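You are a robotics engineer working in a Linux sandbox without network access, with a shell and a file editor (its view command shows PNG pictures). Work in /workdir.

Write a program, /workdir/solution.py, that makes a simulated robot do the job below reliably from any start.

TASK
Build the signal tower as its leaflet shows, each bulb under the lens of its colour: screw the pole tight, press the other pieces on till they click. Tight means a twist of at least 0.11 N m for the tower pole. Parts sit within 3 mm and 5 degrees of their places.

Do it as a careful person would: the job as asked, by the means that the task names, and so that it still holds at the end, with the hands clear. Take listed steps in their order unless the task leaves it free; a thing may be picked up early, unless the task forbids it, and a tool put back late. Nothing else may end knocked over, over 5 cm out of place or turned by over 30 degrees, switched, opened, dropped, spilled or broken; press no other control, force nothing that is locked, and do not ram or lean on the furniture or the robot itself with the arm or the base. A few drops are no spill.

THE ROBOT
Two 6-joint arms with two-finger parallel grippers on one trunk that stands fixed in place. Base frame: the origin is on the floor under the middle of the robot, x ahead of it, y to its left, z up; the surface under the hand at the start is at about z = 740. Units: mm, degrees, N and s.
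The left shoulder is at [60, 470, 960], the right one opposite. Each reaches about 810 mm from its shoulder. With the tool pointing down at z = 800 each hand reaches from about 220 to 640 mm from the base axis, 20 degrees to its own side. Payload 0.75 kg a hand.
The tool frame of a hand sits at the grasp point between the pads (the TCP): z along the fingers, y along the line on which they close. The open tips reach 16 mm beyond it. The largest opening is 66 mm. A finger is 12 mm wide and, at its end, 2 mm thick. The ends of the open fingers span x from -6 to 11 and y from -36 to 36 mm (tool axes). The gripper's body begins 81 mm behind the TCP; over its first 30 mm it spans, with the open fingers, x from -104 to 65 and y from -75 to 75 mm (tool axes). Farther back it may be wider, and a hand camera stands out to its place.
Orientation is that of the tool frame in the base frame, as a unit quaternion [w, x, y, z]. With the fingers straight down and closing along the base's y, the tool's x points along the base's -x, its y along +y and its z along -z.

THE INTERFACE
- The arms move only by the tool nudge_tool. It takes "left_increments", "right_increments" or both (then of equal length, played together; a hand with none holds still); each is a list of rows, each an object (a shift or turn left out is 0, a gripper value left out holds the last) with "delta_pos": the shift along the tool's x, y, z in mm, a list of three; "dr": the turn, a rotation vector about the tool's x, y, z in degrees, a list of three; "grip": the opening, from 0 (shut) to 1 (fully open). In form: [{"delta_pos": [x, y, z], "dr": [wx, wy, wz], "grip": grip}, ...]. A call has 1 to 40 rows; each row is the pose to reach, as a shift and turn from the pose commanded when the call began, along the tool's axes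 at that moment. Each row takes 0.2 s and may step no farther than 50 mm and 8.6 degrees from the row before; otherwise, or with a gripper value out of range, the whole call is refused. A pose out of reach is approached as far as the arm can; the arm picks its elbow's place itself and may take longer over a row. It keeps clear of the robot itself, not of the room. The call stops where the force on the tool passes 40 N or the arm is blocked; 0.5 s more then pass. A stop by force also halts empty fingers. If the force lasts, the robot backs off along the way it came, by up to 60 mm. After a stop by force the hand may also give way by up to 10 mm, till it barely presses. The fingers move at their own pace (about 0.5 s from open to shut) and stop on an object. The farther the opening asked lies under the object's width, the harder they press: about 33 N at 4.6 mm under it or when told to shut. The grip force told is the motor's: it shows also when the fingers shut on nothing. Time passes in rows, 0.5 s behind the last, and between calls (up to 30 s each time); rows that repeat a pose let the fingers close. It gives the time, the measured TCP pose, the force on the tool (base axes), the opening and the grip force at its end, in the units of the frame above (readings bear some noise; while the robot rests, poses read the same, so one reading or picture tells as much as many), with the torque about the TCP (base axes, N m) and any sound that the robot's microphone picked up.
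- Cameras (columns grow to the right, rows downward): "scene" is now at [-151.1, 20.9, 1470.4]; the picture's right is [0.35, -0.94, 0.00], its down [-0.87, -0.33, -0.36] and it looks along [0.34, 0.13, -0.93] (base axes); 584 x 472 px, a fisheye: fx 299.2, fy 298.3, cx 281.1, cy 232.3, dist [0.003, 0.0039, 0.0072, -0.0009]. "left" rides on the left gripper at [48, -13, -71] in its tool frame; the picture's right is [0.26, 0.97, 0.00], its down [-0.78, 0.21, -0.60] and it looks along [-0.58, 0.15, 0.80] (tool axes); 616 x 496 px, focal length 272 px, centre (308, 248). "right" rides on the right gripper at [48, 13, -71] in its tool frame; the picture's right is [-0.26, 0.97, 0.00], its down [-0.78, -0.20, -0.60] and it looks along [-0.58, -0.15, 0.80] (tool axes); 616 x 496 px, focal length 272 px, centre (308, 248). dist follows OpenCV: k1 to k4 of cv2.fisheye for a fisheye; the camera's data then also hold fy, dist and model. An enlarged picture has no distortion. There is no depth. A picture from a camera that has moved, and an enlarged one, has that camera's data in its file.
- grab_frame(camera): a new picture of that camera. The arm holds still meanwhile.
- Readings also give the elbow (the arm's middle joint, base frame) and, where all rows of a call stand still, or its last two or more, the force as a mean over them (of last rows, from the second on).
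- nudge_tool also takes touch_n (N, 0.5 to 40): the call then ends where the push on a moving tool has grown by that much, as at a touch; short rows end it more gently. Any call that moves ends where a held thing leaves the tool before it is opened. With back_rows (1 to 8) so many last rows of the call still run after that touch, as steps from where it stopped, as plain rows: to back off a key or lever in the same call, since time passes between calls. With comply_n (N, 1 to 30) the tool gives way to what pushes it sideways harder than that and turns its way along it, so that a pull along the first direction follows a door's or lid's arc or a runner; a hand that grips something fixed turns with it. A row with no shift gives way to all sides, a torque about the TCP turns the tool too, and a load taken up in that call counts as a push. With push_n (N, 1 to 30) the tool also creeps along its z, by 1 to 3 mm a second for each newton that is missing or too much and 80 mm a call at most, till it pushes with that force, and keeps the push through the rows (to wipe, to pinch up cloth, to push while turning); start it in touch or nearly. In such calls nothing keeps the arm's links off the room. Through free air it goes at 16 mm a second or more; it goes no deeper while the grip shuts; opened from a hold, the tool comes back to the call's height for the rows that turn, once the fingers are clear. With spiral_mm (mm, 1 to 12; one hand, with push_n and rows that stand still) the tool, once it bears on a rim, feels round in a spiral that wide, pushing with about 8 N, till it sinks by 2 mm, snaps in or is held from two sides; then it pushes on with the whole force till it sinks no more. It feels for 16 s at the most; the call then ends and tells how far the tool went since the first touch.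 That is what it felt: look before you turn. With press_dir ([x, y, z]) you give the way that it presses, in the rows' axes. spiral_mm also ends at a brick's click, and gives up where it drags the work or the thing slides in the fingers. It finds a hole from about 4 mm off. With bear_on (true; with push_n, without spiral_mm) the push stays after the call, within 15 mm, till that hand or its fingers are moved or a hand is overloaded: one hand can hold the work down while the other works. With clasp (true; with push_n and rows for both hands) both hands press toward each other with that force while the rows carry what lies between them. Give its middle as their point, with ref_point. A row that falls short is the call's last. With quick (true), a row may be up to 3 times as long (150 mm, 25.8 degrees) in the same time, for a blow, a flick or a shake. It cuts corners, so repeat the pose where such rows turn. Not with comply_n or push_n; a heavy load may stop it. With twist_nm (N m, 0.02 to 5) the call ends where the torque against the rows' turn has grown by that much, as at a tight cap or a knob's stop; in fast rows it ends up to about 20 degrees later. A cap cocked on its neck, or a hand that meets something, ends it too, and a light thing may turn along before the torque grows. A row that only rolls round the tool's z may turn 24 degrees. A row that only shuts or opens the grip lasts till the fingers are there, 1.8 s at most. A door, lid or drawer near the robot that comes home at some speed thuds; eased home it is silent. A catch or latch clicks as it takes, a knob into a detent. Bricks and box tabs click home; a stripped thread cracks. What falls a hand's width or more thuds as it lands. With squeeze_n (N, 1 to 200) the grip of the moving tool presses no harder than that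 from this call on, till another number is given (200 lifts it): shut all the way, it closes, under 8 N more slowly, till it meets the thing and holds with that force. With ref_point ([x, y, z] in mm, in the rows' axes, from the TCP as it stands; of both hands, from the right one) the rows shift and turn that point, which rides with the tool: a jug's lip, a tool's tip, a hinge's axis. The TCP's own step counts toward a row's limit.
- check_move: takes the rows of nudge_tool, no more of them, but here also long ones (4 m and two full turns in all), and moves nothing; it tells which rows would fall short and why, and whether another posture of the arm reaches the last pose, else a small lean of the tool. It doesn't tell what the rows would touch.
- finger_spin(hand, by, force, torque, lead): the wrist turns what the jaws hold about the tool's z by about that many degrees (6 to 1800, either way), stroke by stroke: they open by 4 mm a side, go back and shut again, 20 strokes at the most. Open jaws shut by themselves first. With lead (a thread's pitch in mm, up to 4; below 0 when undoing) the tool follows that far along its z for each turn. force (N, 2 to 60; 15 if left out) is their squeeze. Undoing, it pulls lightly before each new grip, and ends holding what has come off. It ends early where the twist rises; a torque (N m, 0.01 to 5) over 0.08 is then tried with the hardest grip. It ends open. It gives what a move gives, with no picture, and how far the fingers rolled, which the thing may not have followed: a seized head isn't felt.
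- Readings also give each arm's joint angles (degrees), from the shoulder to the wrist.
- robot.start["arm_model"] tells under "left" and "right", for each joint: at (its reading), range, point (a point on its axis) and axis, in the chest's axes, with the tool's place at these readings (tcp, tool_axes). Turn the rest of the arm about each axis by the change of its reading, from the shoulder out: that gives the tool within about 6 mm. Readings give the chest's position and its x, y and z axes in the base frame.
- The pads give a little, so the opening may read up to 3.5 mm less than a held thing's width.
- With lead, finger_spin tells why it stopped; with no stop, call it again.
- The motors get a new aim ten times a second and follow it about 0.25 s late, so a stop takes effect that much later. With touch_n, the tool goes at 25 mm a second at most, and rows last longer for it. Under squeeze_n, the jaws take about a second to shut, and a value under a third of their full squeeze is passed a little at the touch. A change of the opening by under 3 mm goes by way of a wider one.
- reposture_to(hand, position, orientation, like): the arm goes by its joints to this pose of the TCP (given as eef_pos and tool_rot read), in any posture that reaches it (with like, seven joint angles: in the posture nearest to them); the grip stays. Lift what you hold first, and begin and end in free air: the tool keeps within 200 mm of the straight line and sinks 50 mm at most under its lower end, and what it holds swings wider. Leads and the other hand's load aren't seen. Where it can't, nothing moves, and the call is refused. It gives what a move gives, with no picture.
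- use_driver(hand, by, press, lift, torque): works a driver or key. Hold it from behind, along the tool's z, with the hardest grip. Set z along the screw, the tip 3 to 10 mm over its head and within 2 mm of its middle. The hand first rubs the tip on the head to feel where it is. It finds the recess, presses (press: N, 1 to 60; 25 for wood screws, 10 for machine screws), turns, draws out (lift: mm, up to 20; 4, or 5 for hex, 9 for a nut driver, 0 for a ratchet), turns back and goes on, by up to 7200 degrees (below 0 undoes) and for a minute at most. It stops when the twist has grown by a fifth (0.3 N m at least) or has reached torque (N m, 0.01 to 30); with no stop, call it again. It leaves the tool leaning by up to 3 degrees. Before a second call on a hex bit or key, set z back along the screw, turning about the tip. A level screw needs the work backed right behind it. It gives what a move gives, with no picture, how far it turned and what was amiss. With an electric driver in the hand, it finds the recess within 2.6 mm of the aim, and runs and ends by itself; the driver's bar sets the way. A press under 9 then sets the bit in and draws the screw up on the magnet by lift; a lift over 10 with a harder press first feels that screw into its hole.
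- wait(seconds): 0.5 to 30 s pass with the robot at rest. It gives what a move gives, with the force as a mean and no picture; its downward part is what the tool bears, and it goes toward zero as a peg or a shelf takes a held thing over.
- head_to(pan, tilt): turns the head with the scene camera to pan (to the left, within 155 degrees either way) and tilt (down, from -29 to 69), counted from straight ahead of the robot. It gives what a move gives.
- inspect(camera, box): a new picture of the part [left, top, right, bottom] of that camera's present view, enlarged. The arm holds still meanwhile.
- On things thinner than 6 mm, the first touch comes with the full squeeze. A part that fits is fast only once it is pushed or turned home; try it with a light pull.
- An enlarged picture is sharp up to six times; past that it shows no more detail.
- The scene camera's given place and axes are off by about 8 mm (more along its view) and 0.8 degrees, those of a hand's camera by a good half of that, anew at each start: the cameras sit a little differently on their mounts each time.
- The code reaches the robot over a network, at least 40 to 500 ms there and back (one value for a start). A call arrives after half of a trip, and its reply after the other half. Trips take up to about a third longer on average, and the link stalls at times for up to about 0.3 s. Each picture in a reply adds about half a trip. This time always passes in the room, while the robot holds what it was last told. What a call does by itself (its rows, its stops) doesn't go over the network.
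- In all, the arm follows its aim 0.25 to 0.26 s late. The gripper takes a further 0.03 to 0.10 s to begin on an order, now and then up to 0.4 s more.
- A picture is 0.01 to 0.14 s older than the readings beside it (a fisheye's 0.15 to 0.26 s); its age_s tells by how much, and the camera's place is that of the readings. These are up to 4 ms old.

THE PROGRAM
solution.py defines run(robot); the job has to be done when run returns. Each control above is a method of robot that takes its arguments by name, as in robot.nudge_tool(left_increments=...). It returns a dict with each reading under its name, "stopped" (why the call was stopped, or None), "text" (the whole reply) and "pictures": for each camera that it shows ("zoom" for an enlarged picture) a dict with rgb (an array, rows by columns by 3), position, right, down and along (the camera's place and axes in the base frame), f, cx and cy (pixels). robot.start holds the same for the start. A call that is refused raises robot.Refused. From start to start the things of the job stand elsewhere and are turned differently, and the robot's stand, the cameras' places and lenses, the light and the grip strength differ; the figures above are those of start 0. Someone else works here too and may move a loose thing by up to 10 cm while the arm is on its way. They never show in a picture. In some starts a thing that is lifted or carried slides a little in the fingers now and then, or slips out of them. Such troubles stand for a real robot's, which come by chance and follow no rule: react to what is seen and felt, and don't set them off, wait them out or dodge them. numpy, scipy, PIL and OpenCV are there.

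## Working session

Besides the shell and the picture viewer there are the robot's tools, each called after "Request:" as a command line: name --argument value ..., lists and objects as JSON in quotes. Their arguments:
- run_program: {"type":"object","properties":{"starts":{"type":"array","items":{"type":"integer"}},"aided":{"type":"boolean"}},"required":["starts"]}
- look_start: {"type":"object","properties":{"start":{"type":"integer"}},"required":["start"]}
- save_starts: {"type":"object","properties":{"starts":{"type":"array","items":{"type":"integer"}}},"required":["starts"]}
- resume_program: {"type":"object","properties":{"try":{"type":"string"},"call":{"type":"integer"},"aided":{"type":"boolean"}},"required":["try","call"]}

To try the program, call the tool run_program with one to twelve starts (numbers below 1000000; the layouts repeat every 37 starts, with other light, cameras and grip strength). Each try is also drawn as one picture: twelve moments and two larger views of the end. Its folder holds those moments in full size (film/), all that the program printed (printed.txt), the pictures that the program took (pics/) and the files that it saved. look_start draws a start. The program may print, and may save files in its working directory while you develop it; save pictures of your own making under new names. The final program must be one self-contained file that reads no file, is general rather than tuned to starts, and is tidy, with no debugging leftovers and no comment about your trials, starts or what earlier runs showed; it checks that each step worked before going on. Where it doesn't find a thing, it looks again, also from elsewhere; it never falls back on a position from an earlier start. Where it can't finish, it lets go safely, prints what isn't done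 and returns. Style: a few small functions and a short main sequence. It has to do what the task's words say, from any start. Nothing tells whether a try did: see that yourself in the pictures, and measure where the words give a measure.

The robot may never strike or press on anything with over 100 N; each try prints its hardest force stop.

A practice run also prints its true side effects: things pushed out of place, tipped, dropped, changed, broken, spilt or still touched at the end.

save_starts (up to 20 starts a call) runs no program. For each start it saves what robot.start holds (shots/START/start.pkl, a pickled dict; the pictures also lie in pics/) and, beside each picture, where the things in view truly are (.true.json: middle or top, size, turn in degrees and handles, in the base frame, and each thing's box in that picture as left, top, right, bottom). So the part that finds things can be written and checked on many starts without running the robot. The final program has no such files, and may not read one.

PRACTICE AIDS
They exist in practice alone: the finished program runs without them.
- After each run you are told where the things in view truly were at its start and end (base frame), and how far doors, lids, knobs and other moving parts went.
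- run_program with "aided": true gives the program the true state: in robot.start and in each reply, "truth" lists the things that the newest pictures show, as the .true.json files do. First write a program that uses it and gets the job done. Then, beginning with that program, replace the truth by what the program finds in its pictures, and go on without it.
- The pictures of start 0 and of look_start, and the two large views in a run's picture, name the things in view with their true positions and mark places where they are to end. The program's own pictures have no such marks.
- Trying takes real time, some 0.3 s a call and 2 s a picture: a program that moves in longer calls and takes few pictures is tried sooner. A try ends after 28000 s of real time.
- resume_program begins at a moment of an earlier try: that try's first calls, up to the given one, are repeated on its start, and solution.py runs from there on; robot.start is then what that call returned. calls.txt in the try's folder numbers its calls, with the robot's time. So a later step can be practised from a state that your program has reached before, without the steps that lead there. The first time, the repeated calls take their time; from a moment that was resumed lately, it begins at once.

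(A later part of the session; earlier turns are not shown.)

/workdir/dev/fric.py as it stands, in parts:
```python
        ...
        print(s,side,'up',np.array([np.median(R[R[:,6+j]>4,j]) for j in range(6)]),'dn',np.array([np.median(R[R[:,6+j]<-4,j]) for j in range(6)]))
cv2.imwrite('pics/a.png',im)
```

```bash
cd /workdir && sed -n 900,1250p solution.py
```

```text
    def shift_by(self, shift):
        self.offset = self.offset + shift
        self.places.update({name: place + shift for name, place in self.places.items() if name != 'foot'})

    def room_at(self, points):
        """How far these points are from the table's edges and the leaflet."""
        return sample(self.room, ((points - self.offset - GRID[0, 0]) / CELL)[None, :, 1::-1])[0]

    def nearest_hand(self, spot):
        return min(self.hands, key=lambda hand: hand.radial(spot))

    def park(self, *hands):
        for hand in hands or self.hands:
            spot = np.array([300, 1.06 * hand.shoulder[1], TABLE_Z + 330])
            if distance(hand.aim[0], spot) > 15:
                travel(hand, (spot, tool_axes(0, 10)), self.posts(), grip=1)

    def only(self, hand):
        self.park(*[other for other in self.hands if other is not hand])

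    def survey(self, doubted=()):
        """Finds the tower and the loose parts with the head camera, and the doubted or missed ones with the hands'."""
        self.park()
        wide = self.robot.head_to(pan=0, tilt=55)['pictures'].get('scene') or self.robot.start['pictures']['scene']
        boxes = [np.tile([wide['cx'], wide['cy']], 2) + wide['f'] * np.array([x - 0.25, -0.34, x + 0.25, 0.16])
                 for x in (-0.4, 0, 0.4)]
        view = View(mosaic([self.robot.inspect(camera='scene', box=box.round().astype(int).tolist())['pictures']['zoom']
                            for box in boxes]))
        maps, wanted = paint_maps(view), [self.tower] + self.loose
        if self.room is None:
            table = table_mask(view, maps)
            self.room = cv2.distanceTransform(table.astype(np.uint8), cv2.DIST_L2, 5) * np.float32(CELL)
            self.leaflets = leaflet_posts(table)
        found = find_parts(view, maps, wanted, self.suspects)
        missing = self.note({name: found[name] for name in found if name not in doubted}, wanted, self.offset)
        last_places = [self.places[part.name] for part in missing if part.name in self.places]
        for spot in last_places + [on_table(spot) for spot in product((400, 600), (-200, 0, 200))]:
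            if missing:
                missing = self.search_at(spot, missing)
        self.park()
        for part in missing:
            self.places.pop(part.name, None)
        self.suspects.update(part.name for part in missing if part.name != 'foot')

    def note(self, found, wanted, shift):
        """Notes those of the wanted parts that were found, and gives the others."""
        for name in found.keys() & {part.name for part in wanted}:
            self.places[name], self.axes[name] = found[name][0] + shift, found[name][1]
        return [part for part in wanted if part.name not in found]

    def look_at(self, spot, radius, sought):
        """A hand's view of the table round the spot, and the parts that should be in it besides those sought."""
        hand = self.nearest_hand(spot)
        self.only(hand)
        position = spot - 150 * unit((spot - hand.shoulder) * [1, 1, 0]) + 300 * UP
        travel(hand, (position, tool_axes(hand.heading(spot), 24)), self.posts(), grip=1)
        view, known = hand.look((spot, radius, 50)), self.places.keys() - {part.name for part in sought}
        return view, [part for part in [self.tower] + self.loose if part.name in known and view.frames(self.places[part.name])]

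    def search_at(self, spot, missing):
        """Looks for the missing parts with a hand's camera, and gives those that are still missing."""
        view, others = self.look_at(spot, 150, missing)
        seen = find_parts(view, paint_maps(view), others + missing, self.suspects)
        drifts = [self.places[part.name] - seen[part.name][0] for part in others if part.name in seen]
        drifts = [drift for drift in drifts if np.linalg.norm(drift) < 50] or [np.zeros(3)]
        return self.note(seen, missing, np.median(drifts, axis=0))

    def place_of(self, part):
        if part.name not in self.places:
            raise Trouble(f'the {part.name} is nowhere to be seen')
        return self.places[part.name]


# ---------------------------------------------------------------- picking up and setting down

def sight(hand, part, base, spread, axis=UP):
    """Finds a resting part near base with the hand's camera and levels the hand by it. Gives its base and axis."""
    bottom, radius, height = part.shape.bulk(base, axis)
    view = hand.look((bottom - 0.5 * spread * UP, radius + spread + 6, height + spread))
    rough = spread > 10
    fit = search(view, part.shape, base, axis, spread) if rough else locate(view, part.shape, base, axis, spread, 1.5)
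    if fit.score < GOOD_FIT or angle_between(fit.axis, axis) > 12 or (rough and not has_its_colour(view, part, fit)):
        raise Trouble(f'the {part.name} is not where it was')
    axis = same_tilt(fit.axis, axis)
    return hand.level_by(fit, axis), axis


def close_on(bench, hand, part, axes):
    """Steers the hand round the part and shuts it."""
    planned = axis = bench.axes[part.name]
    base = part.shape.resting(bench.place_of(part), axis)
    bench.only(hand)
    hand.misses.append(axes)
    pose = grasp_pose(part, base, axes, axis)
    travel(hand, approach(pose), bench.posts(), grip=1)
    clear = TABLE_Z + part.shape.bulk(base, axis)[2] - pose[0][2] + 28
    for spread, gap, tolerance in ((35, clear + 6, 2.5), (10, clear - 10, 2.5), (6, 10, 3), (6, 0, 2)):
        base, axis = sight(hand, part, base, spread, axis)
        pose = drawn_back(grasp_pose(part, base, align(planned, axis) @ axes, axis), gap)
        hand.settle(pose, tolerance, run_in=gap > clear)
        if distance(hand.read[0], pose[0]) > 15:
            raise Trouble(f'the {hand.side} hand does not get to the {part.name}')
    hand.note_held(base, axis)
    hand.grip(0, squeeze_n=FIRM)
    if abs(hand.width + 1 - part.width) > 4:
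        raise Trouble(f'the fingers missed the {part.name}')
    hand.misses.clear()


def sight_held(hand, part, *bodies):
    """Sees anew how the part sits between the fingers, where it may have slid down. Gives the view."""
    (base, axis), fits = hand.held, []
    bottom, radius, height = part.shape.bulk(base, axis)
    view = hand.look((bottom - 25 * UP, radius + 12, height + 33), *bodies)
    for slide in np.arange(0, part.shape.height - part.hold + 12, 11):
        fits.append(locate(view, part.shape, base - slide * UP, axis, 8))
        if fits[-1].score > SURE_FIT:
            break
    fit = max(fits, key=lambda one: one.score)
    if fit.score < GOOD_FIT or hand.width < part.width - 6:
        raise Trouble(f'the {part.name} is not in the fingers as it should be')
    hand.note_held(fit.base, fit.axis)
    view.covers.append(part.shape.cover(fit.base, fit.axis))
    return view


def pick(bench, hand, part, axes):
    bench.suspects.add(part.name)
    close_on(bench, hand, part, axes)
    hand.load = part
    hand.rise(35)
    sight_held(hand, part)


def carrying(hand, base, axes, axis=UP):
    """The pose, near to these axes, that holds the load with this base and axis."""
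    axes = align(axes @ hand.grasped[1], axis) @ axes
    return base - axes @ hand.grasped[0], axes


def set_down(bench, hand, spot, axes, axis=UP):
    """Lowers the load till the table stops it, and lets go."""
    part = hand.load
    base = part.shape.resting(spot, axis)
    travel(hand, carrying(hand, base + 55 * UP, axes, axis), bench.posts(part.name), may_stop=True)
    bench.places[part.name], bench.axes[part.name] = spot, axis
    with suppress(Trouble):
        sight_held(hand, part)
        hand.settle(carrying(hand, base + 22 * UP, axes, axis), 2)
    for _ in range(15):
        before = hand.read[0][2]
        hand.press(raised(hand.aim, -6), 0, may_stop=True)
        if before - hand.read[0][2] < 2:
            break
    hand.let_go()
    hand.rise(70)


def way_distance(points, start, end):
    along = np.clip((points - start) @ (end - start) / max(distance(start, end) ** 2, 1), 0, 1)
    return distance(points, start + np.multiply.outer(along, end - start))


def free_spots(bench, part):
    """Places on the table with room for the part and the fingers, off the tower's site and the foot's way there."""
    spots = GRID[::4, ::4].reshape(-1, 3) + bench.offset
    posts = bench.posts(part.name)
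    room = (distance(spots[:, None, :2], posts[:, :2]) - posts[:, 2]).min(1) - part.shape.radius
    way = way_distance(spots, bench.places.get('foot', bench.site), bench.site)
    return spots[(room > 30) & (bench.room_at(spots) > 50) & (way > 105) & (distance(spots, bench.site) > 140)
                 & (np.abs(spots[:, 1]) < 360) & (spots[:, 0] < 600)]


def mounting_plan(bench, part, place):
    """The best grasp for mounting the part from this place, when its turn has come."""
    earlier = PARTS[:PARTS.index(part)]
    posts = np.vstack([bench.posts(part.name, *(one.name for one in earlier)), tower_posts(bench.site, len(earlier))])
    return plan_grasp(bench.hands, part, place, posts, lambda hand, lean: mounting_cost(hand, part, bench.site, lean))


def relay_plan(bench, part):
    """A grasp, a free spot and the axes there, to bring a part to where it is out of the way and easy to mount."""
    place, posts, spots = bench.place_of(part), bench.posts(part.name), free_spots(bench, part)
    builders = [hand for hand in bench.hands if min(mounting_cost(hand, part, bench.site, lean) for lean in (0, 16, 32)) < 4]
    stretch = np.min([np.abs(hand.radial(spots) - 460) for hand in builders or bench.hands], axis=0)
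    ranks, best = distance(spots, place) + 4 * np.maximum(stretch - 90, 0), (np.inf, None)
    for _ in range(14):
        if best[0] < 6 or not np.isfinite(ranks).any():
            break
        spot = spots[ranks.argmin()]
        ranks[distance(spots, spot) < 40] = np.inf
        later = mounting_plan(bench, part, spot).cost
        if later < best[0]:
            plan = plan_grasp(bench.hands, part, place, posts,
                              lambda hand, lean: 0.04 * abs(lean - 8) + best_grasp(hand, part, spot, lean, posts, 6)[0])
            if later + plan.cost < best[0]:
                best = later + plan.cost, (plan, spot, best_grasp(plan.hand, part, spot, plan.lean, posts)[1])
    return best


def move_aside(bench, part):
    cost, found = relay_plan(bench, part)
    if cost > 60:
        raise Trouble(f'there is no way to move the {part.name} aside')
    plan, spot, axes = found
    pick(bench, plan.hand, part, plan.axes)
    set_down(bench, plan.hand, spot, axes)
    bench.suspects.discard(part.name)


def spots_near(bench, part):
    """The part's own place, then free ones ever farther from it."""
    spots, chosen = free_spots(bench, part), [bench.place_of(part)]
    for spot in spots[np.argsort(distance(spots, chosen[0]))]:
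        if distance(chosen, spot).min() > 20 + 0.2 * distance(spot, chosen[0]):
            chosen.append(spot)
    return chosen[:30]


def put_back(bench, hand):
    """Sets the load down on the nearest free place that the hand reaches."""
    part, posts = hand.load, bench.posts(hand.load.name)
    lean = np.clip(-np.degrees(np.arctan2(hand.grasped[1][0], -hand.grasped[1][2])), -40, 48)
    for limit, spot in product((EASY, 60), spots_near(bench, part)):
        axes = best_grasp(hand, part, spot, lean, posts, limit)[1]
        if axes is not None:
            return set_down(bench, hand, spot, axes, axes @ hand.grasped[1])
    raise Trouble(f'there is no room to put the {part.name} back')


# ---------------------------------------------------------------- standing a fallen part up

def fallen_grasps(bench, part):
    """The ways to grip a fallen part across its axis: the cost, the hand, its axes, its lean and the part's lean."""
    place, axis, posts = bench.place_of(part), bench.axes[part.name], bench.posts(part.name)
    headings = np.degrees(np.arctan2(axis[1], axis[0])) + np.arange(0, 360, 180 if axis[2] > -0.99 else 30)
    for hand, heading, lean in product(bench.hands, headings, (0, -20, 20, -32, -38, -45, 38, 45, 50)):
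        axes, (x, _, z) = tool_axes(heading, lean), axis @ leaning(heading, 0)
        yield grasp_cost(hand, part, place, axes, posts, axis), hand, axes, lean, np.degrees(np.arctan2(-x, z))


def raising_cost(hand, part, spot, axis, posts):
    """What speaks against the grasp from which a quarter turn stands a lying part up."""
    heading = np.degrees(np.arctan2(axis[1], axis[0]))
    return min(grasp_cost(hand, part, spot, axes, posts, axis) for axes in (tool_axes(heading, -38), tool_axes(heading + 180, 45)))


def turning_plan(bench, part):
    """A grasp, and the way to set the part down: about upright if that can be, else on its side, ready for that."""
    posts, spots, best = bench.posts(part.name), spots_near(bench, part), (90, None)
    grasps = sorted(fallen_grasps(bench, part), key=lambda grasp: grasp[0])
    for goal, (cost, hand, axes, lean, tilt) in product((10, -10, 90, -90), grasps):
        lean, halfway = (lean + goal - tilt + 180) % 360 - 180, abs(goal) == 90
        for spot, offset in product(spots, (0, 45, -45, 90, -90, 135, -135)) if abs(lean) < 51 else ():
            total = cost + 15 * halfway + 0.01 * distance(spot, spots[0]) + 0.05 * max(0, abs(hand.radial(spot) - 470) - 50)
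            if total + 2 < best[0]:
                heading = hand.heading(spot) + offset
                end_axes, axis = tool_axes(heading, lean), leaning(heading, goal) @ UP
                total += grasp_cost(hand, part, spot, end_axes, posts, axis)
                total += raising_cost(hand, part, spot, axis, posts) if halfway and total < best[0] else 0
                best = min(best, (total, (hand, axes, (spot, end_axes, axis))), key=lambda plan: plan[0])
    if best[1] is None:
        raise Trouble(f'there is no way to stand the {part.name} up')
    return best[1]


def see_how_it_rests(bench, part):
    """Notes the place and the axis of a part that may have fallen, from a close look with its neighbours masked."""
    place, shape = bench.place_of(part), part.shape
    view, others = bench.look_at(place, 85, [part])
    find_parts(view, paint_maps(view), others, ())
    fit, axis = fit_at_rest(view, shape, place)
    middle = on_table(fit.base + shape.height / 2 * fit.axis)
    if fit.score < GOOD_FIT or distance(middle, bench.place_of(PARTS[0])) < FOOT.radius - 10:
        raise Trouble(f'the {part.name} is not seen clearly')
    base = bench.nearest_hand(place).level_by(fit, axis)
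    bench.places[part.name], bench.axes[part.name] = on_table(base + shape.height / 2 * axis), axis


def stand_up(bench, part):
    """Turns a part by a quarter at a time till it is upright."""
    for _ in range(5):
        see_how_it_rests(bench, part)
        if bench.axes[part.name][2] > 0.95:
            return bench.suspects.discard(part.name)
        hand, axes, ending = turning_plan(bench, part)
        pick(bench, hand, part, axes)
        set_down(bench, hand, *ending)
    raise Trouble(f'the {part.name} does not stay upright')


# ---------------------------------------------------------------- bringing the foot to where the arms can build on it

UPRIGHT_REACH = 574  # from a shoulder, for a hand that points straight down


def in_the_way(bench, site):
    """The loose parts that the foot would run into on its way to the site."""
    foot = bench.place_of(PARTS[0])
    return [part for part in bench.loose if part.name in bench.places and distance(site, foot) > 1
            and way_distance(bench.places[part.name], foot, site) < FOOT.radius + part.shape.radius + 14]


def choose_site(bench):
    """A place that one hand reaches pointing straight down and the other leaning, with few parts in the way."""
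    foot, spots = bench.place_of(PARTS[0]), GRID[::2, ::2].reshape(-1, 3) + bench.offset
    spots = np.vstack([foot, spots[bench.room_at(spots) > FOOT.radius + 10]])
    near, far = np.sort([hand.radial(spots) for hand in bench.hands], axis=0)
    places = np.array([bench.places[part.name] for part in bench.loose if part.name in bench.places] + [np.zeros(3)])

    def cost(k):
        crowding = np.clip((125 - distance(places, spots[k])) / 12, 0, 3).sum()
        dragging = (k > 0) * (8 + 0.02 * distance(spots[k], foot))
        return dragging + 5 * len(in_the_way(bench, spots[k])) + crowding + 0.0025 * max(0, far[k] - 560) ** 2

    return spots[min(np.flatnonzero((near < UPRIGHT_REACH - 8) & (far < 760)), key=cost, default=0)]


def drag_plan(bench):
    foot, posts = bench.place_of(PARTS[0]), bench.posts('foot')
    stations = [foot + share * (bench.site - foot) for share in (0.35, 0.7, 1)]
    return plan_grasp(bench.hands, PARTS[0], foot, posts, lambda hand, lean: 0.05 * lean + max(
        grasp_cost(hand, PARTS[0], spot, tool_axes(hand.heading(spot), lean), posts) for spot in stations))


def drag_foot(bench, plan):
    """The foot is too heavy to lift, so a hand slides it along by its hexagon."""
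    hand = plan.hand
    close_on(bench, hand, PARTS[0], plan.axes)
    hand.play([raised(hand.aim, 15)])
    for _ in range(4):
        base = hand.held[0]
        missing = (bench.site - base) * [1, 1, 0]
        if np.linalg.norm(missing) < 6:
            break
        spin = turn((hand.heading(bench.site) - hand.heading(base)) * UP)
        hand.play(straight(hand.aim, (hand.aim[0] + missing, spin @ hand.aim[1]), 8, 2))
    bench.places['foot'] = on_table(hand.held[0])
    hand.let_go()
    hand.rise(60)
    sight_tower(bench, hand, plan.lean, 35)


def foot_is_placed(bench):
    foot = bench.place_of(PARTS[0])
    return distance(foot, bench.site) < 20 and bench.nearest_hand(foot).radial(foot) < UPRIGHT_REACH + 6


def place_foot(bench):
    bench.site = choose_site(bench)
    if not foot_is_placed(bench):
```

```bash
cd /workdir && sed -n 1250,1590p solution.py
```

```text
    if not foot_is_placed(bench):
        for part in in_the_way(bench, bench.site):
            move_aside(bench, part)
        plan = drag_plan(bench)
        if plan.cost > 60:
            raise Trouble('no hand can slide the foot nearer')
        drag_foot(bench, plan)
    if not foot_is_placed(bench):
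        raise Trouble('the foot is out of reach')
    bench.site = bench.place_of(PARTS[0])


def clear_site(bench):
    """Moves the parts aside that would be hard to get at once the tower stands tall."""
    for part in bench.loose:
        if part.name in bench.places and distance(bench.places[part.name], bench.site) < 190:
            cost = mounting_plan(bench, part, bench.places[part.name]).cost
            if cost > EASY and relay_plan(bench, part)[0] < cost:
                move_aside(bench, part)


# ---------------------------------------------------------------- putting a part on the tower

POLE_THREAD = 7.0  # how far the pole goes down on its thread


def sight_tower(bench, hand, lean, spread):
    """Finds the tower with the empty hand's camera, from above and a little in front."""
    tower, base = bench.tower, bench.place_of(PARTS[0])
    if hand.sighting:
        hand.error = hand.sighting[1]
    position = base + (tower.shape.height + 45) * UP - (35 + lean) * unit((base - hand.shoulder) * [1, 1, 0])
    bench.only(hand)
    travel(hand, (position, tool_axes(hand.heading(base), min(lean, 24))), bench.posts(), grip=1)
    base = sight(hand, tower, base, spread)[0]
    hand.sighting, bench.watcher, bench.places['foot'] = (base, hand.error), hand, on_table(base)


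def sight_with_tower(hand, part, spread):
    """Fits the part between the fingers and the tower under it in one picture. Gives the tower's base."""
    tower, base = tower_shape(PARTS.index(part)), hand.sighting[0]
    low = tower.height - 70 if tower.height > 140 else 0
    view = sight_held(hand, part, (base + (low - spread / 2) * UP, (28 if low else FOOT.radius) + spread, tower.height - low))
    fit = locate(view, tower, base, UP, spread, 1.0)
    if fit.score < GOOD_FIT:
        raise Trouble(f'the tower is not seen under the {part.name}')
    base = hand.level_by(fit)
    hand.sighting = base, hand.error
    return base


def line_up(hand, axes, snaps):
    """Steers the load to the tower's axis, just over where the two meet. Tells whether it is there, or on already."""
    part = hand.load
    for spread, gap in [(14, 12), (5, 3)] + [(3, 3)] * 4:
        entry = sight_with_tower(hand, part, spread) + (part.seat + part.entry + gap) * UP
        miss = entry - hand.held[0]
        caught = hand.snaps > snaps or (miss[2] > gap + 1.5 and np.linalg.norm(miss[:2]) < 3)
        if caught or (gap < 5 and np.linalg.norm(miss * [1, 1, 0.3]) < 0.9 and angle_between(hand.held[1], UP) < 1.3):
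            return True
        hand.settle(carrying(hand, entry, axes), 0.8 if gap < 5 else 2)
    return distance(entry[:2], hand.held[0][:2]) < 2.5


def press_home(hand, snaps):
    """Presses the load down, harder by steps, and tells whether it went home. Pole and collar only slip on."""
    part, seat = hand.load, hand.sighting[0][2] + hand.load.seat + POLE_THREAD * (hand.load.shape is POLE)
    seated, slips_on, heard = raised(hand.aim, seat - hand.held[0][2]), part.shape in (POLE, COLLAR), len(hand.sounds)
    for force in (0, 3, 7, 12, 18, 24):
        stopped = hand.snaps == snaps and hand.press(seated, force, may_stop=True)
        gap = hand.held[0][2] - seat
        if hand.snaps > snaps or (slips_on and gap < 2.5):
            return True
        if stopped or force >= part.push or (force >= 12 and gap > 6):
            break
    hand.press(seated, 0, may_stop=True)
    if hand.snaps == snaps and gap < 2.5:
        with suppress(Trouble):
            sight_held(hand, part)
        if hand.held[0][2] - seat < 4:
            hand.sounds.insert(heard, 'snap')  # it is on its seat and hasn't slid in the fingers: its click went unheard
    return hand.held[0][2] - seat < 2.5 if slips_on else hand.snaps > snaps


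def seat_load(hand, axes):
    """Lines the load up and presses it home; where it doesn't go, it is lifted and lined up anew."""
    snaps = hand.snaps
    for _ in range(4):
        if line_up(hand, axes, snaps) and press_home(hand, snaps):
            return hand.let_go()
        hand.rise(25)
    raise Trouble(f'the {hand.load.name} does not go on')


def press_fast(hand, most):
    """Grips the part between the open fingers lightly and presses it down ever harder, till it clicks or slides."""
    snaps = hand.snaps
    hand.grip(0, squeeze_n=10)
    rest = hand.read
    for force in range(3, most + 1, 3):
        if hand.snaps == snaps and rest[0][2] - hand.read[0][2] < 4:
            hand.press(rest, force, may_stop=True)
    hand.let_go()


def press_again(bench, hand, lean):
    """Centres the open fingers anew round the topmost part, and presses it."""
    base = hand.sighting[0]
    for _ in range(2):
        base = sight(hand, bench.tower, base, 8)[0]
        hand.settle(over_tower(hand, PARTS[bench.built - 1], base, lean, 2))
    press_fast(hand, 12)


def put_on(bench, hand, lean):
    """Carries the load over the tower and seats it. A pop after its click may be its own, so it is pressed again."""
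    part, (base, hand.error), heard = hand.load, hand.sighting, len(hand.sounds)
    axes = tool_axes(hand.heading(base), lean)
    travel(hand, carrying(hand, base + (part.seat + safe_gap(part)) * UP, axes), bench.posts(part.name))
    seat_load(hand, axes)
    bench.built += 1
    with suppress(Trouble, bench.robot.Refused):
        for _ in range(4):
            if hand.sounds[heard:][-1:] == ['pop']:
                heard = len(hand.sounds)
                press_again(bench, hand, lean)
    hand.rise(60)


def mount(bench, part):
    bench.site = bench.place_of(PARTS[0])
    plan = mounting_plan(bench, part, bench.place_of(part))
    if plan.cost > EASY and relay_plan(bench, part)[0] < plan.cost - 4:
        move_aside(bench, part)
        plan = mounting_plan(bench, part, bench.place_of(part))
    if plan.cost > 60:
        raise Trouble(f'no hand can bring the {part.name} to the tower')
    if bench.watcher is not plan.hand:
        sight_tower(bench, plan.hand, plan.lean, 30)
    pick(bench, plan.hand, part, plan.axes)
    put_on(bench, plan.hand, plan.lean)


# ---------------------------------------------------------------- screwing the pole tight and centring the collar

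STROKE = -150, 120  # the wrist's roll from and to
TIGHT = 0.14  # N m: the 0.11 asked for and some to spare


def seat_miss(hand, part, height=0.0):
    """How far the part is seen off its place on the tower, by the hand that is open round or over it."""
    hand.note_held(hand.sighting[0] + (part.seat + height) * UP, UP)
    base = sight_with_tower(hand, part, 8)
    return hand.held[0] - base - part.seat * UP


def reach_round(hand, part, gaps, height=0.0):
    """Lowers the open fingers by steps round a part of the tower, and gives how far it is seen off its place."""
    for gap in gaps:
        hand.settle(over_tower(hand, part, hand.sighting[0], 0, height + gap), np.interp(gap, (0, 10, 35), (0.8, 1.5, 2)))
        miss = seat_miss(hand, part, height)
        height = miss[2]
    return miss


def roll_of(hand):
    return joints_for(hand.shoulder, *hand.aim)[5]


def roll_lag(hand):
    return roll_of(hand) - joints_for(hand.shoulder, *hand.read)[5]


def firm_up(hand, level):
    """Turns on slowly, pressing the foot ever harder on the table. The soft roll joint's lag tells the twist."""
    lags = []
    for force in (8, 13, 18):
        hand.press(rolled(level, roll_of(hand)), force)
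        hand.roll(10, 3)
        lags.append(roll_lag(hand))
    hand.press(rolled(level, roll_of(hand)), 0)
    hand.grip(1)
    hand.roll(8, 3)
    idle = roll_lag(hand)
    hand.aim = rolled(hand.aim, FRICTION[5] - idle)  # a stop leaves the command a little off the pose that is read
    return STIFFNESS[5] * np.radians(max(lags) - idle)


def screw_tight(bench):
    """Turns the pole down stroke by stroke, till it stands on the hexagon and takes a firm twist."""
    pole, hand = PARTS[2], bench.nearest_hand(bench.place_of(PARTS[0]))
    sight_tower(bench, hand, 0, 20)
    height = reach_round(hand, pole, (35, 10, 0), POLE_THREAD / 2)[2]
    rest = rolled(hand.aim, -roll_of(hand))
    for stroke in range(12):
        level = raised(rest, -min(stroke, height))
        hand.roll(STROKE[0] - roll_of(hand), 23)
        hand.grip(0, squeeze_n=FIRM)
        hand.press(rolled(level, STROKE[0]), 10)
        if hand.roll(STROKE[1] - STROKE[0], 15, twist_nm=0.14, may_stop=True) or stroke > height:
            twist = firm_up(hand, level)
            hand.roll(-roll_of(hand), 23)
            if twist > TIGHT and seat_miss(hand, pole)[2] < 1.5:
                return hand.rise(60)
        else:
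            hand.press(rolled(level, roll_of(hand)), 0)
            hand.grip(0.65)
    raise Trouble('the pole does not come tight')


def centre_collar(bench):
    """The collar has play, and screwing shakes it. It is lifted and set down anew till it is seen centred."""
    collar, hand = PARTS[1], bench.nearest_hand(bench.place_of(PARTS[0]))
    sight_tower(bench, hand, 0, 20)
    miss = reach_round(hand, collar, (65, 35))
    for limit in np.linspace(1.3, 2.5, 7):
        if np.linalg.norm(miss) < limit:
            return hand.rise(100)
        reach_round(hand, collar, (10, 0))
        hand.grip(0, squeeze_n=FIRM)
        hand.load = collar
        try:
            hand.rise(20)
            seat_load(hand, tool_axes(hand.heading(hand.sighting[0]), 0))
        finally:
            hand.let_go()
        miss = seat_miss(hand, collar)
    raise Trouble('the collar is not centred')


# ---------------------------------------------------------------- pressing a joint home again

SIDE_LEAN, SIDE_START = 78, 85


def side_pose(part, base, axes):
    return base + (part.seat + min(18, part.shape.height / 2)) * UP - axes @ PAD, axes


def side_plan(bench, part):
    """The hand and the axes that best reach a part of the finished tower from the side."""
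    base, posts = bench.place_of(PARTS[0]), bench.posts('foot')

    def cost(plan):
        pose = side_pose(part, base, plan[1])
        path = [pose] + [raised(drawn_back(pose, SIDE_START), height) for height in (0, 100)]
        bend, wrist = joints_for(plan[0].shoulder, *pose)[4], drawn_back(path[1], WRIST_TO_TCP)[0]
        return sum(strain(plan[0], step) for step in path) + max(0, 30 - clearance(plan[0], path, posts)) \
            + 0.05 * abs(bend - 70) + 0.02 * max(0, 230 - wrist[0]) \
            + 4 * sum(np.allclose(plan[1], other, atol=0.3) for other in plan[0].misses)

    return min(((hand, tool_axes(hand.heading(base) + offset, SIDE_LEAN))
                for hand in bench.hands for offset in range(-120, 121, 10)), key=cost)


def press_from_side(bench, part):
    """Grips a part of the tower lightly from the side and presses it down."""
    (hand, axes), base = side_plan(bench, part), bench.place_of(PARTS[0])
    bench.only(hand)
    hand.misses.append(axes)
    travel(hand, drawn_back(side_pose(part, base, axes), SIDE_START), bench.posts(), grip=1)
    for spread, gap, tolerance in ((40, 55, 3), (10, 35, 2), (6, 18, 2), (5, 0, 1.5), (4, 0, 1)):
        base = sight(hand, bench.tower, base, spread)[0]
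        hand.settle(drawn_back(side_pose(part, base, axes), gap), tolerance, run_in=False)
    press_fast(hand, 15)
    hand.glide(drawn_back(hand.read, SIDE_START))
    hand.misses.clear()


# ---------------------------------------------------------------- the job

def take_stock(bench):
    """Finds everything, and learns from a hand's look at the foot how far the head camera is off."""
    bench.survey()
    foot = bench.place_of(PARTS[0])
    sight_tower(bench, bench.nearest_hand(foot), 24, 45)
    bench.shift_by(np.clip(bench.places['foot'] - foot, -20, 20))


def empty_hands(bench):
    """Stands what a hand carries on the table, lets go of anything else and draws back."""
    for hand in bench.hands:
        if hand.load and hand.width > 5:
            hand.rise(50)
            with suppress(Trouble, bench.robot.Refused):
                put_back(bench, hand)
        hand.let_go()
        hand.glide(drawn_back(hand.read, 50))


def recover(bench, closely):
    """Looks at everything anew, closely at the parts in trouble if told to, and stands up what has fallen."""
    bench.watcher = None
    bench.survey(bench.suspects | {part.name for part in bench.loose[:1]} if closely else ())
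    for part in bench.loose:
        if part.name in bench.suspects & bench.places.keys():
            stand_up(bench, part)


def attempt(bench, step, *arguments):
    """Does a step. After a trouble it empties the hands, recovers and tries again."""
    for tries in range(8):
        try:
            if tries:
                recover(bench, tries % 3 == 0)
            return step(bench, *arguments)
        except (Trouble, bench.robot.Refused) as trouble:
            print(f'Trouble: {trouble}.')
            empty_hands(bench)
    raise Trouble(f'{step.__name__} failed')


def make_fast(bench):
    """Pressing on top can pop a joint below, mostly the housing's. Those are pressed home again."""
    housing, upper = PARTS[3], [part for part in PARTS[4:] if part.shape is not BULB]
    for part in [housing, housing, *upper, housing]:
        if bench.open_joints > 0:
            attempt(bench, press_from_side, part)
    if bench.open_joints > 0:
        raise Trouble('a joint of the tower is not fast')


def run(robot):
    bench = Bench(robot)
    try:
        for step in (take_stock, place_foot, clear_site):
            attempt(bench, step)
        for part in PARTS[1:]:
            attempt(bench, mount, part)
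            for step in (screw_tight, centre_collar) if part.shape is POLE else ():
                attempt(bench, step)
        make_fast(bench)
        print('The signal tower is built.')
    except Trouble as trouble:
        print(f'Not done: {trouble}. Not mounted: {", ".join(part.name for part in bench.loose) or "nothing"}.')
    with suppress(Trouble):
        bench.park()
```

```bash
cd /workdir && head -c 1200 runs/037_start100/calls.txt; echo; for k in 100 101 102 103 104 105 106 107 108 109 110 111; do echo "$k: $(grep -c -i -E 'snap' runs/037_start$k/calls.txt) snaps, $(grep -c -i 'thud' runs/037_start$k/calls.txt) thuds, $(grep -c -i 'left the tool' runs/037_start$k/calls.txt) lost; pics $(ls runs/037_start$k/pics | wc -l)"; done
```

```text
1 4.6 s nudge_tool
2 8.1 s nudge_tool
3 9.2 s head_to
4 9.2 s inspect
5 9.4 s inspect
6 9.5 s inspect
7 23.0 s nudge_tool
8 23.1 s inspect
9 37.4 s nudge_tool
10 43.2 s nudge_tool
11 43.3 s inspect
12 46.6 s nudge_tool
13 46.6 s inspect
14 49.0 s nudge_tool
15 49.9 s nudge_tool
16 50.0 s inspect
17 52.7 s nudge_tool
18 52.7 s inspect
19 54.7 s nudge_tool
20 56.0 s nudge_tool
21 57.4 s nudge_tool
22 57.5 s inspect
23 59.9 s nudge_tool
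24 59.9 s inspect
25 62.8 s nudge_tool
26 64.8 s nudge_tool
27 66.0 s nudge_tool
28 67.1 s nudge_tool
29 68.4 s nudge_tool
30 69.6 s nudge_tool
31 70.7 s nudge_tool
32 71.5 s nudge_tool
33 72.9 s nudge_tool
34 74.9 s nudge_tool
35 81.8 s nudge_tool
36 87.2 s nudge_tool
37 87.3 s inspect
38 90.2 s nudge_tool
39 92.4 s nudge_tool
40 92.4 s inspect
41 94.5 s nudge_tool
42 94.5 s inspect
43 96.3 s nudge_tool
44 96.4 s inspect
45 98.2 s nudge_tool
46 99.5 s nudge_tool
47 100.3 s nudge_tool
48 104.7 s nudge_tool
49 105.7 s nudge_tool
50 106.5 s nudge_tool
51 108.0 s nudge_tool
52 109.8 s nudge_tool
53 111.4 s nudge_tool
54 111.5 s inspect
55 118.9 s nudge_tool
56 119.0 s inspect
57 122.0 s nudge_tool
58 124.0 s nudge_tool
59 124.1 s inspect
60 126.2 s nudge_
100: 0 snaps, 0 thuds, 0 lost; pics 362
101: 0 snaps, 0 thuds, 0 lost; pics 272
102: 0 snaps, 0 thuds, 0 lost; pics 326
103: 0 snaps, 0 thuds, 0 lost; pics 318
104: 0 snaps, 0 thuds, 0 lost; pics 276
105: 0 snaps, 0 thuds, 0 lost; pics 260
106: 0 snaps, 0 thuds, 0 lost; pics 290
107: 0 snaps, 0 thuds, 0 lost; pics 280
108: 0 snaps, 0 thuds, 0 lost; pics 288
109: 0 snaps, 0 thuds, 0 lost; pics 286
110: 0 snaps, 0 thuds, 0 lost; pics 280
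111: 0 snaps, 0 thuds, 0 lost; pics 258
```

```bash
cd /workdir && python - <<'E'
import glob,cv2,numpy as np
tiles=[]
for k in range(100,112):
    f=sorted(glob.glob(f'runs/037_start{k}/film/*.png'))[-1]
    im=cv2.imread(f); h,w=im.shape[:2]
    c=im[int(h*.15):int(h*.65),int(w*.27):int(w*.68)]
    c=cv2.resize(c,(380,374),interpolation=cv2.INTER_CUBIC); cv2.putText(c,str(k),(5,22),0,.7,(0,255,255),2); tiles.append(c)
cv2.imwrite('pics/ends037.png',np.vstack([np.hstack(tiles[i:i+4]) for i in (0,4,8)]))
E
for k in 100 102 104 108; do echo $k; grep -n head_to runs/037_start$k/calls.txt | cut -d: -f2 | tr '\n' ';'; echo; done; ls runs/037_start100/pics | head -8
```

```text
100
3 9.2 s head_to;277 525.7 s head_to;291 607.9 s head_to;
102
3 8.7 s head_to;237 421.4 s head_to;528 983.9 s head_to;
104
3 8.8 s head_to;340 660.3 s head_to;
108
3 10.3 s head_to;62 160.8 s head_to;
000_left.json
000_left.png
000_right.json
000_right.png
000_scene.json
000_scene.png
005_zoom.json
005_zoom.png
```

View /workdir/pics/ends037.png

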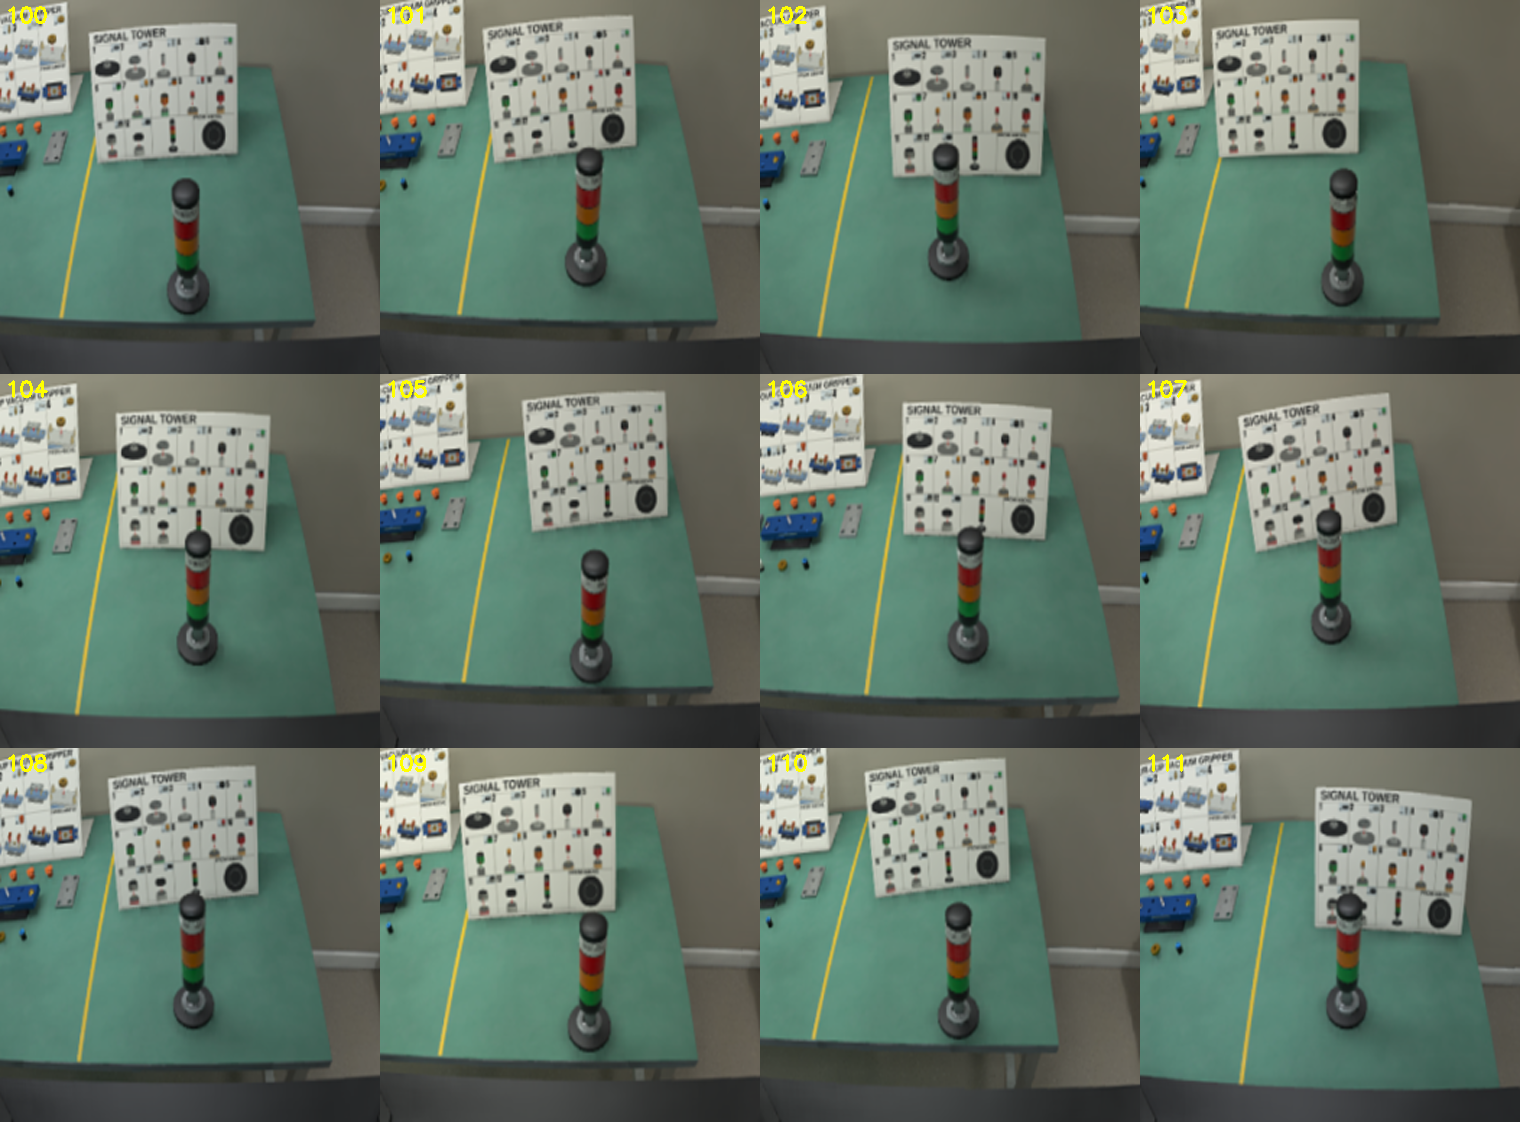

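```bash
cd /workdir && python - <<'E'
import glob,cv2,numpy as np,os
def around(k,call,before,after):
    calls=[l.split() for l in open(f'runs/037_start{k}/calls.txt')]
    files=sorted(glob.glob(f'runs/037_start{k}/pics/*_zoom.png'),key=lambda f:int(os.path.basename(f).split('_')[0]))
    idx=[int(os.path.basename(f).split('_')[0]) for f in files]
    i=int(np.searchsorted(idx,call))
    out=[]
    for f in files[i-before:i+after]:
        im=cv2.imread(f); s=250/max(im.shape[:2]); im=cv2.resize(im,None,fx=s,fy=s,interpolation=cv2.INTER_AREA)
        t=np.zeros((250,250,3),np.uint8); t[:im.shape[0],:im.shape[1]]=im
        cv2.putText(t,f'{k} '+os.path.basename(f)[:3],(3,18),0,.6,(0,255,255),2); out.append(t)
    return out
t=around(100,277,3,9)+around(102,237,4,8)
cv2.imwrite('pics/a.png',np.vstack([np.hstack(t[i:i+6]) for i in range(0,24,6)]))
E
```

```text
(no output)
```

View /workdir/pics/a.png

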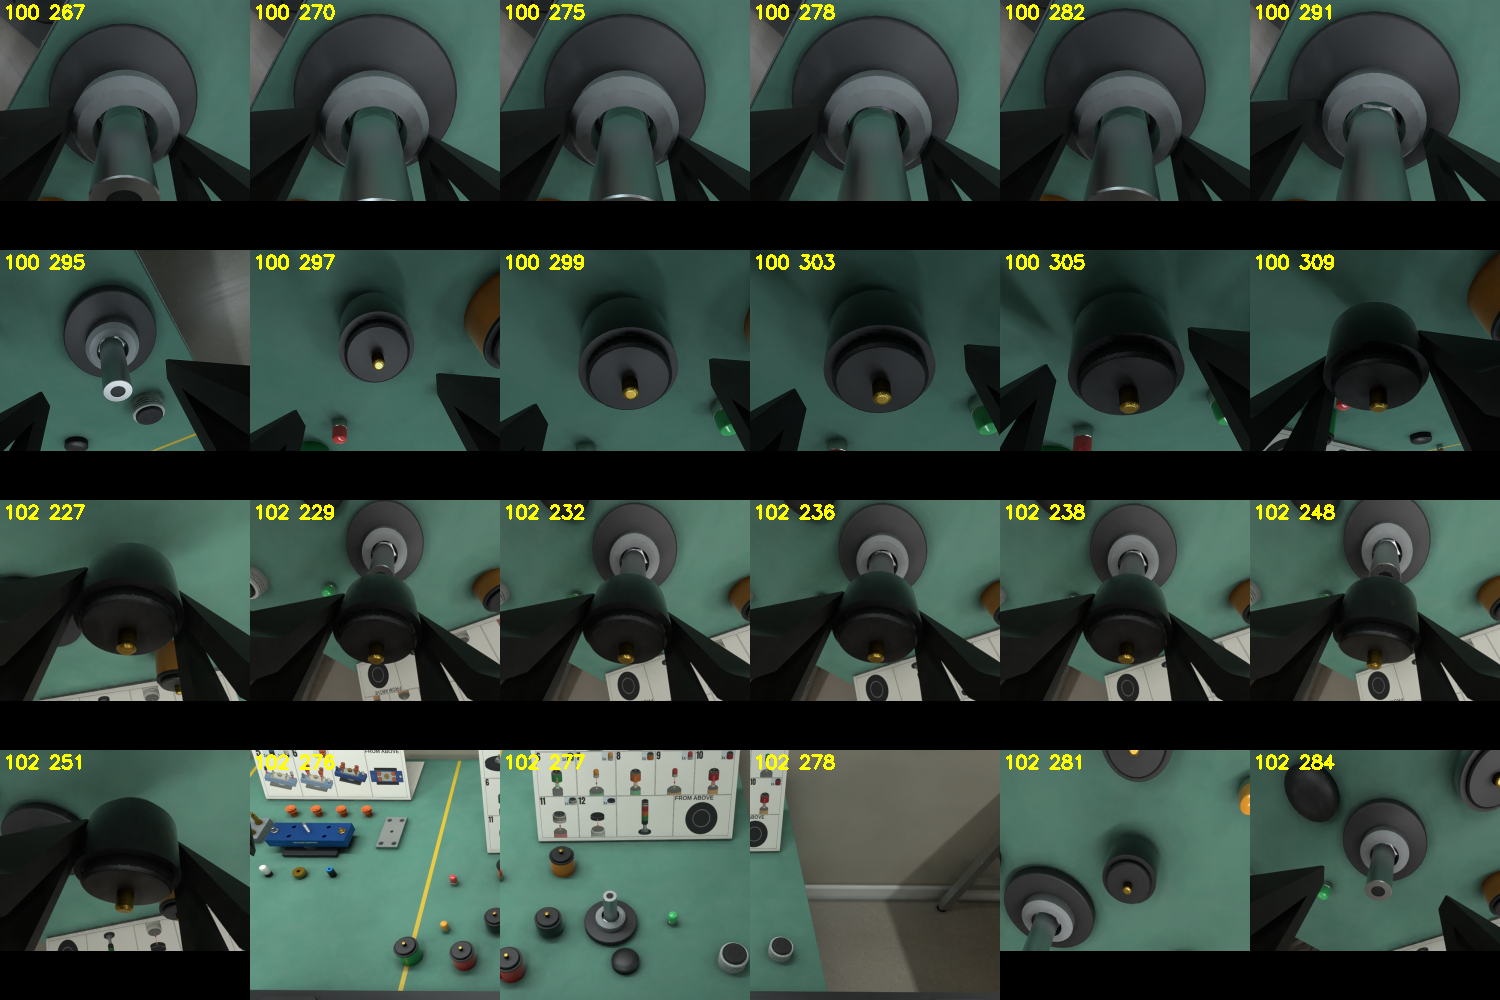

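```bash
cd /workdir && python - <<'E'
import glob,cv2,numpy as np,os
def around(k,call,before,after):
    files=sorted(glob.glob(f'runs/037_start{k}/pics/*_zoom.png'),key=lambda f:int(os.path.basename(f).split('_')[0]))
    idx=[int(os.path.basename(f).split('_')[0]) for f in files]
    i=int(np.searchsorted(idx,call))
    out=[]
    for f in files[i-before:i+after]:
        im=cv2.imread(f); s=250/max(im.shape[:2]); im=cv2.resize(im,None,fx=s,fy=s,interpolation=cv2.INTER_AREA)
        t=np.zeros((210,250,3),np.uint8); im=im[:210]; t[:im.shape[0],:im.shape[1]]=im
        cv2.putText(t,f'{k} '+os.path.basename(f)[:3],(3,18),0,.6,(0,255,255),2); out.append(t)
    return out
t=around(100,309,0,24)
cv2.imwrite('pics/a.png',np.vstack([np.hstack(t[i:i+6]) for i in range(0,24,6)]))
E
```

```text
(no output)
```

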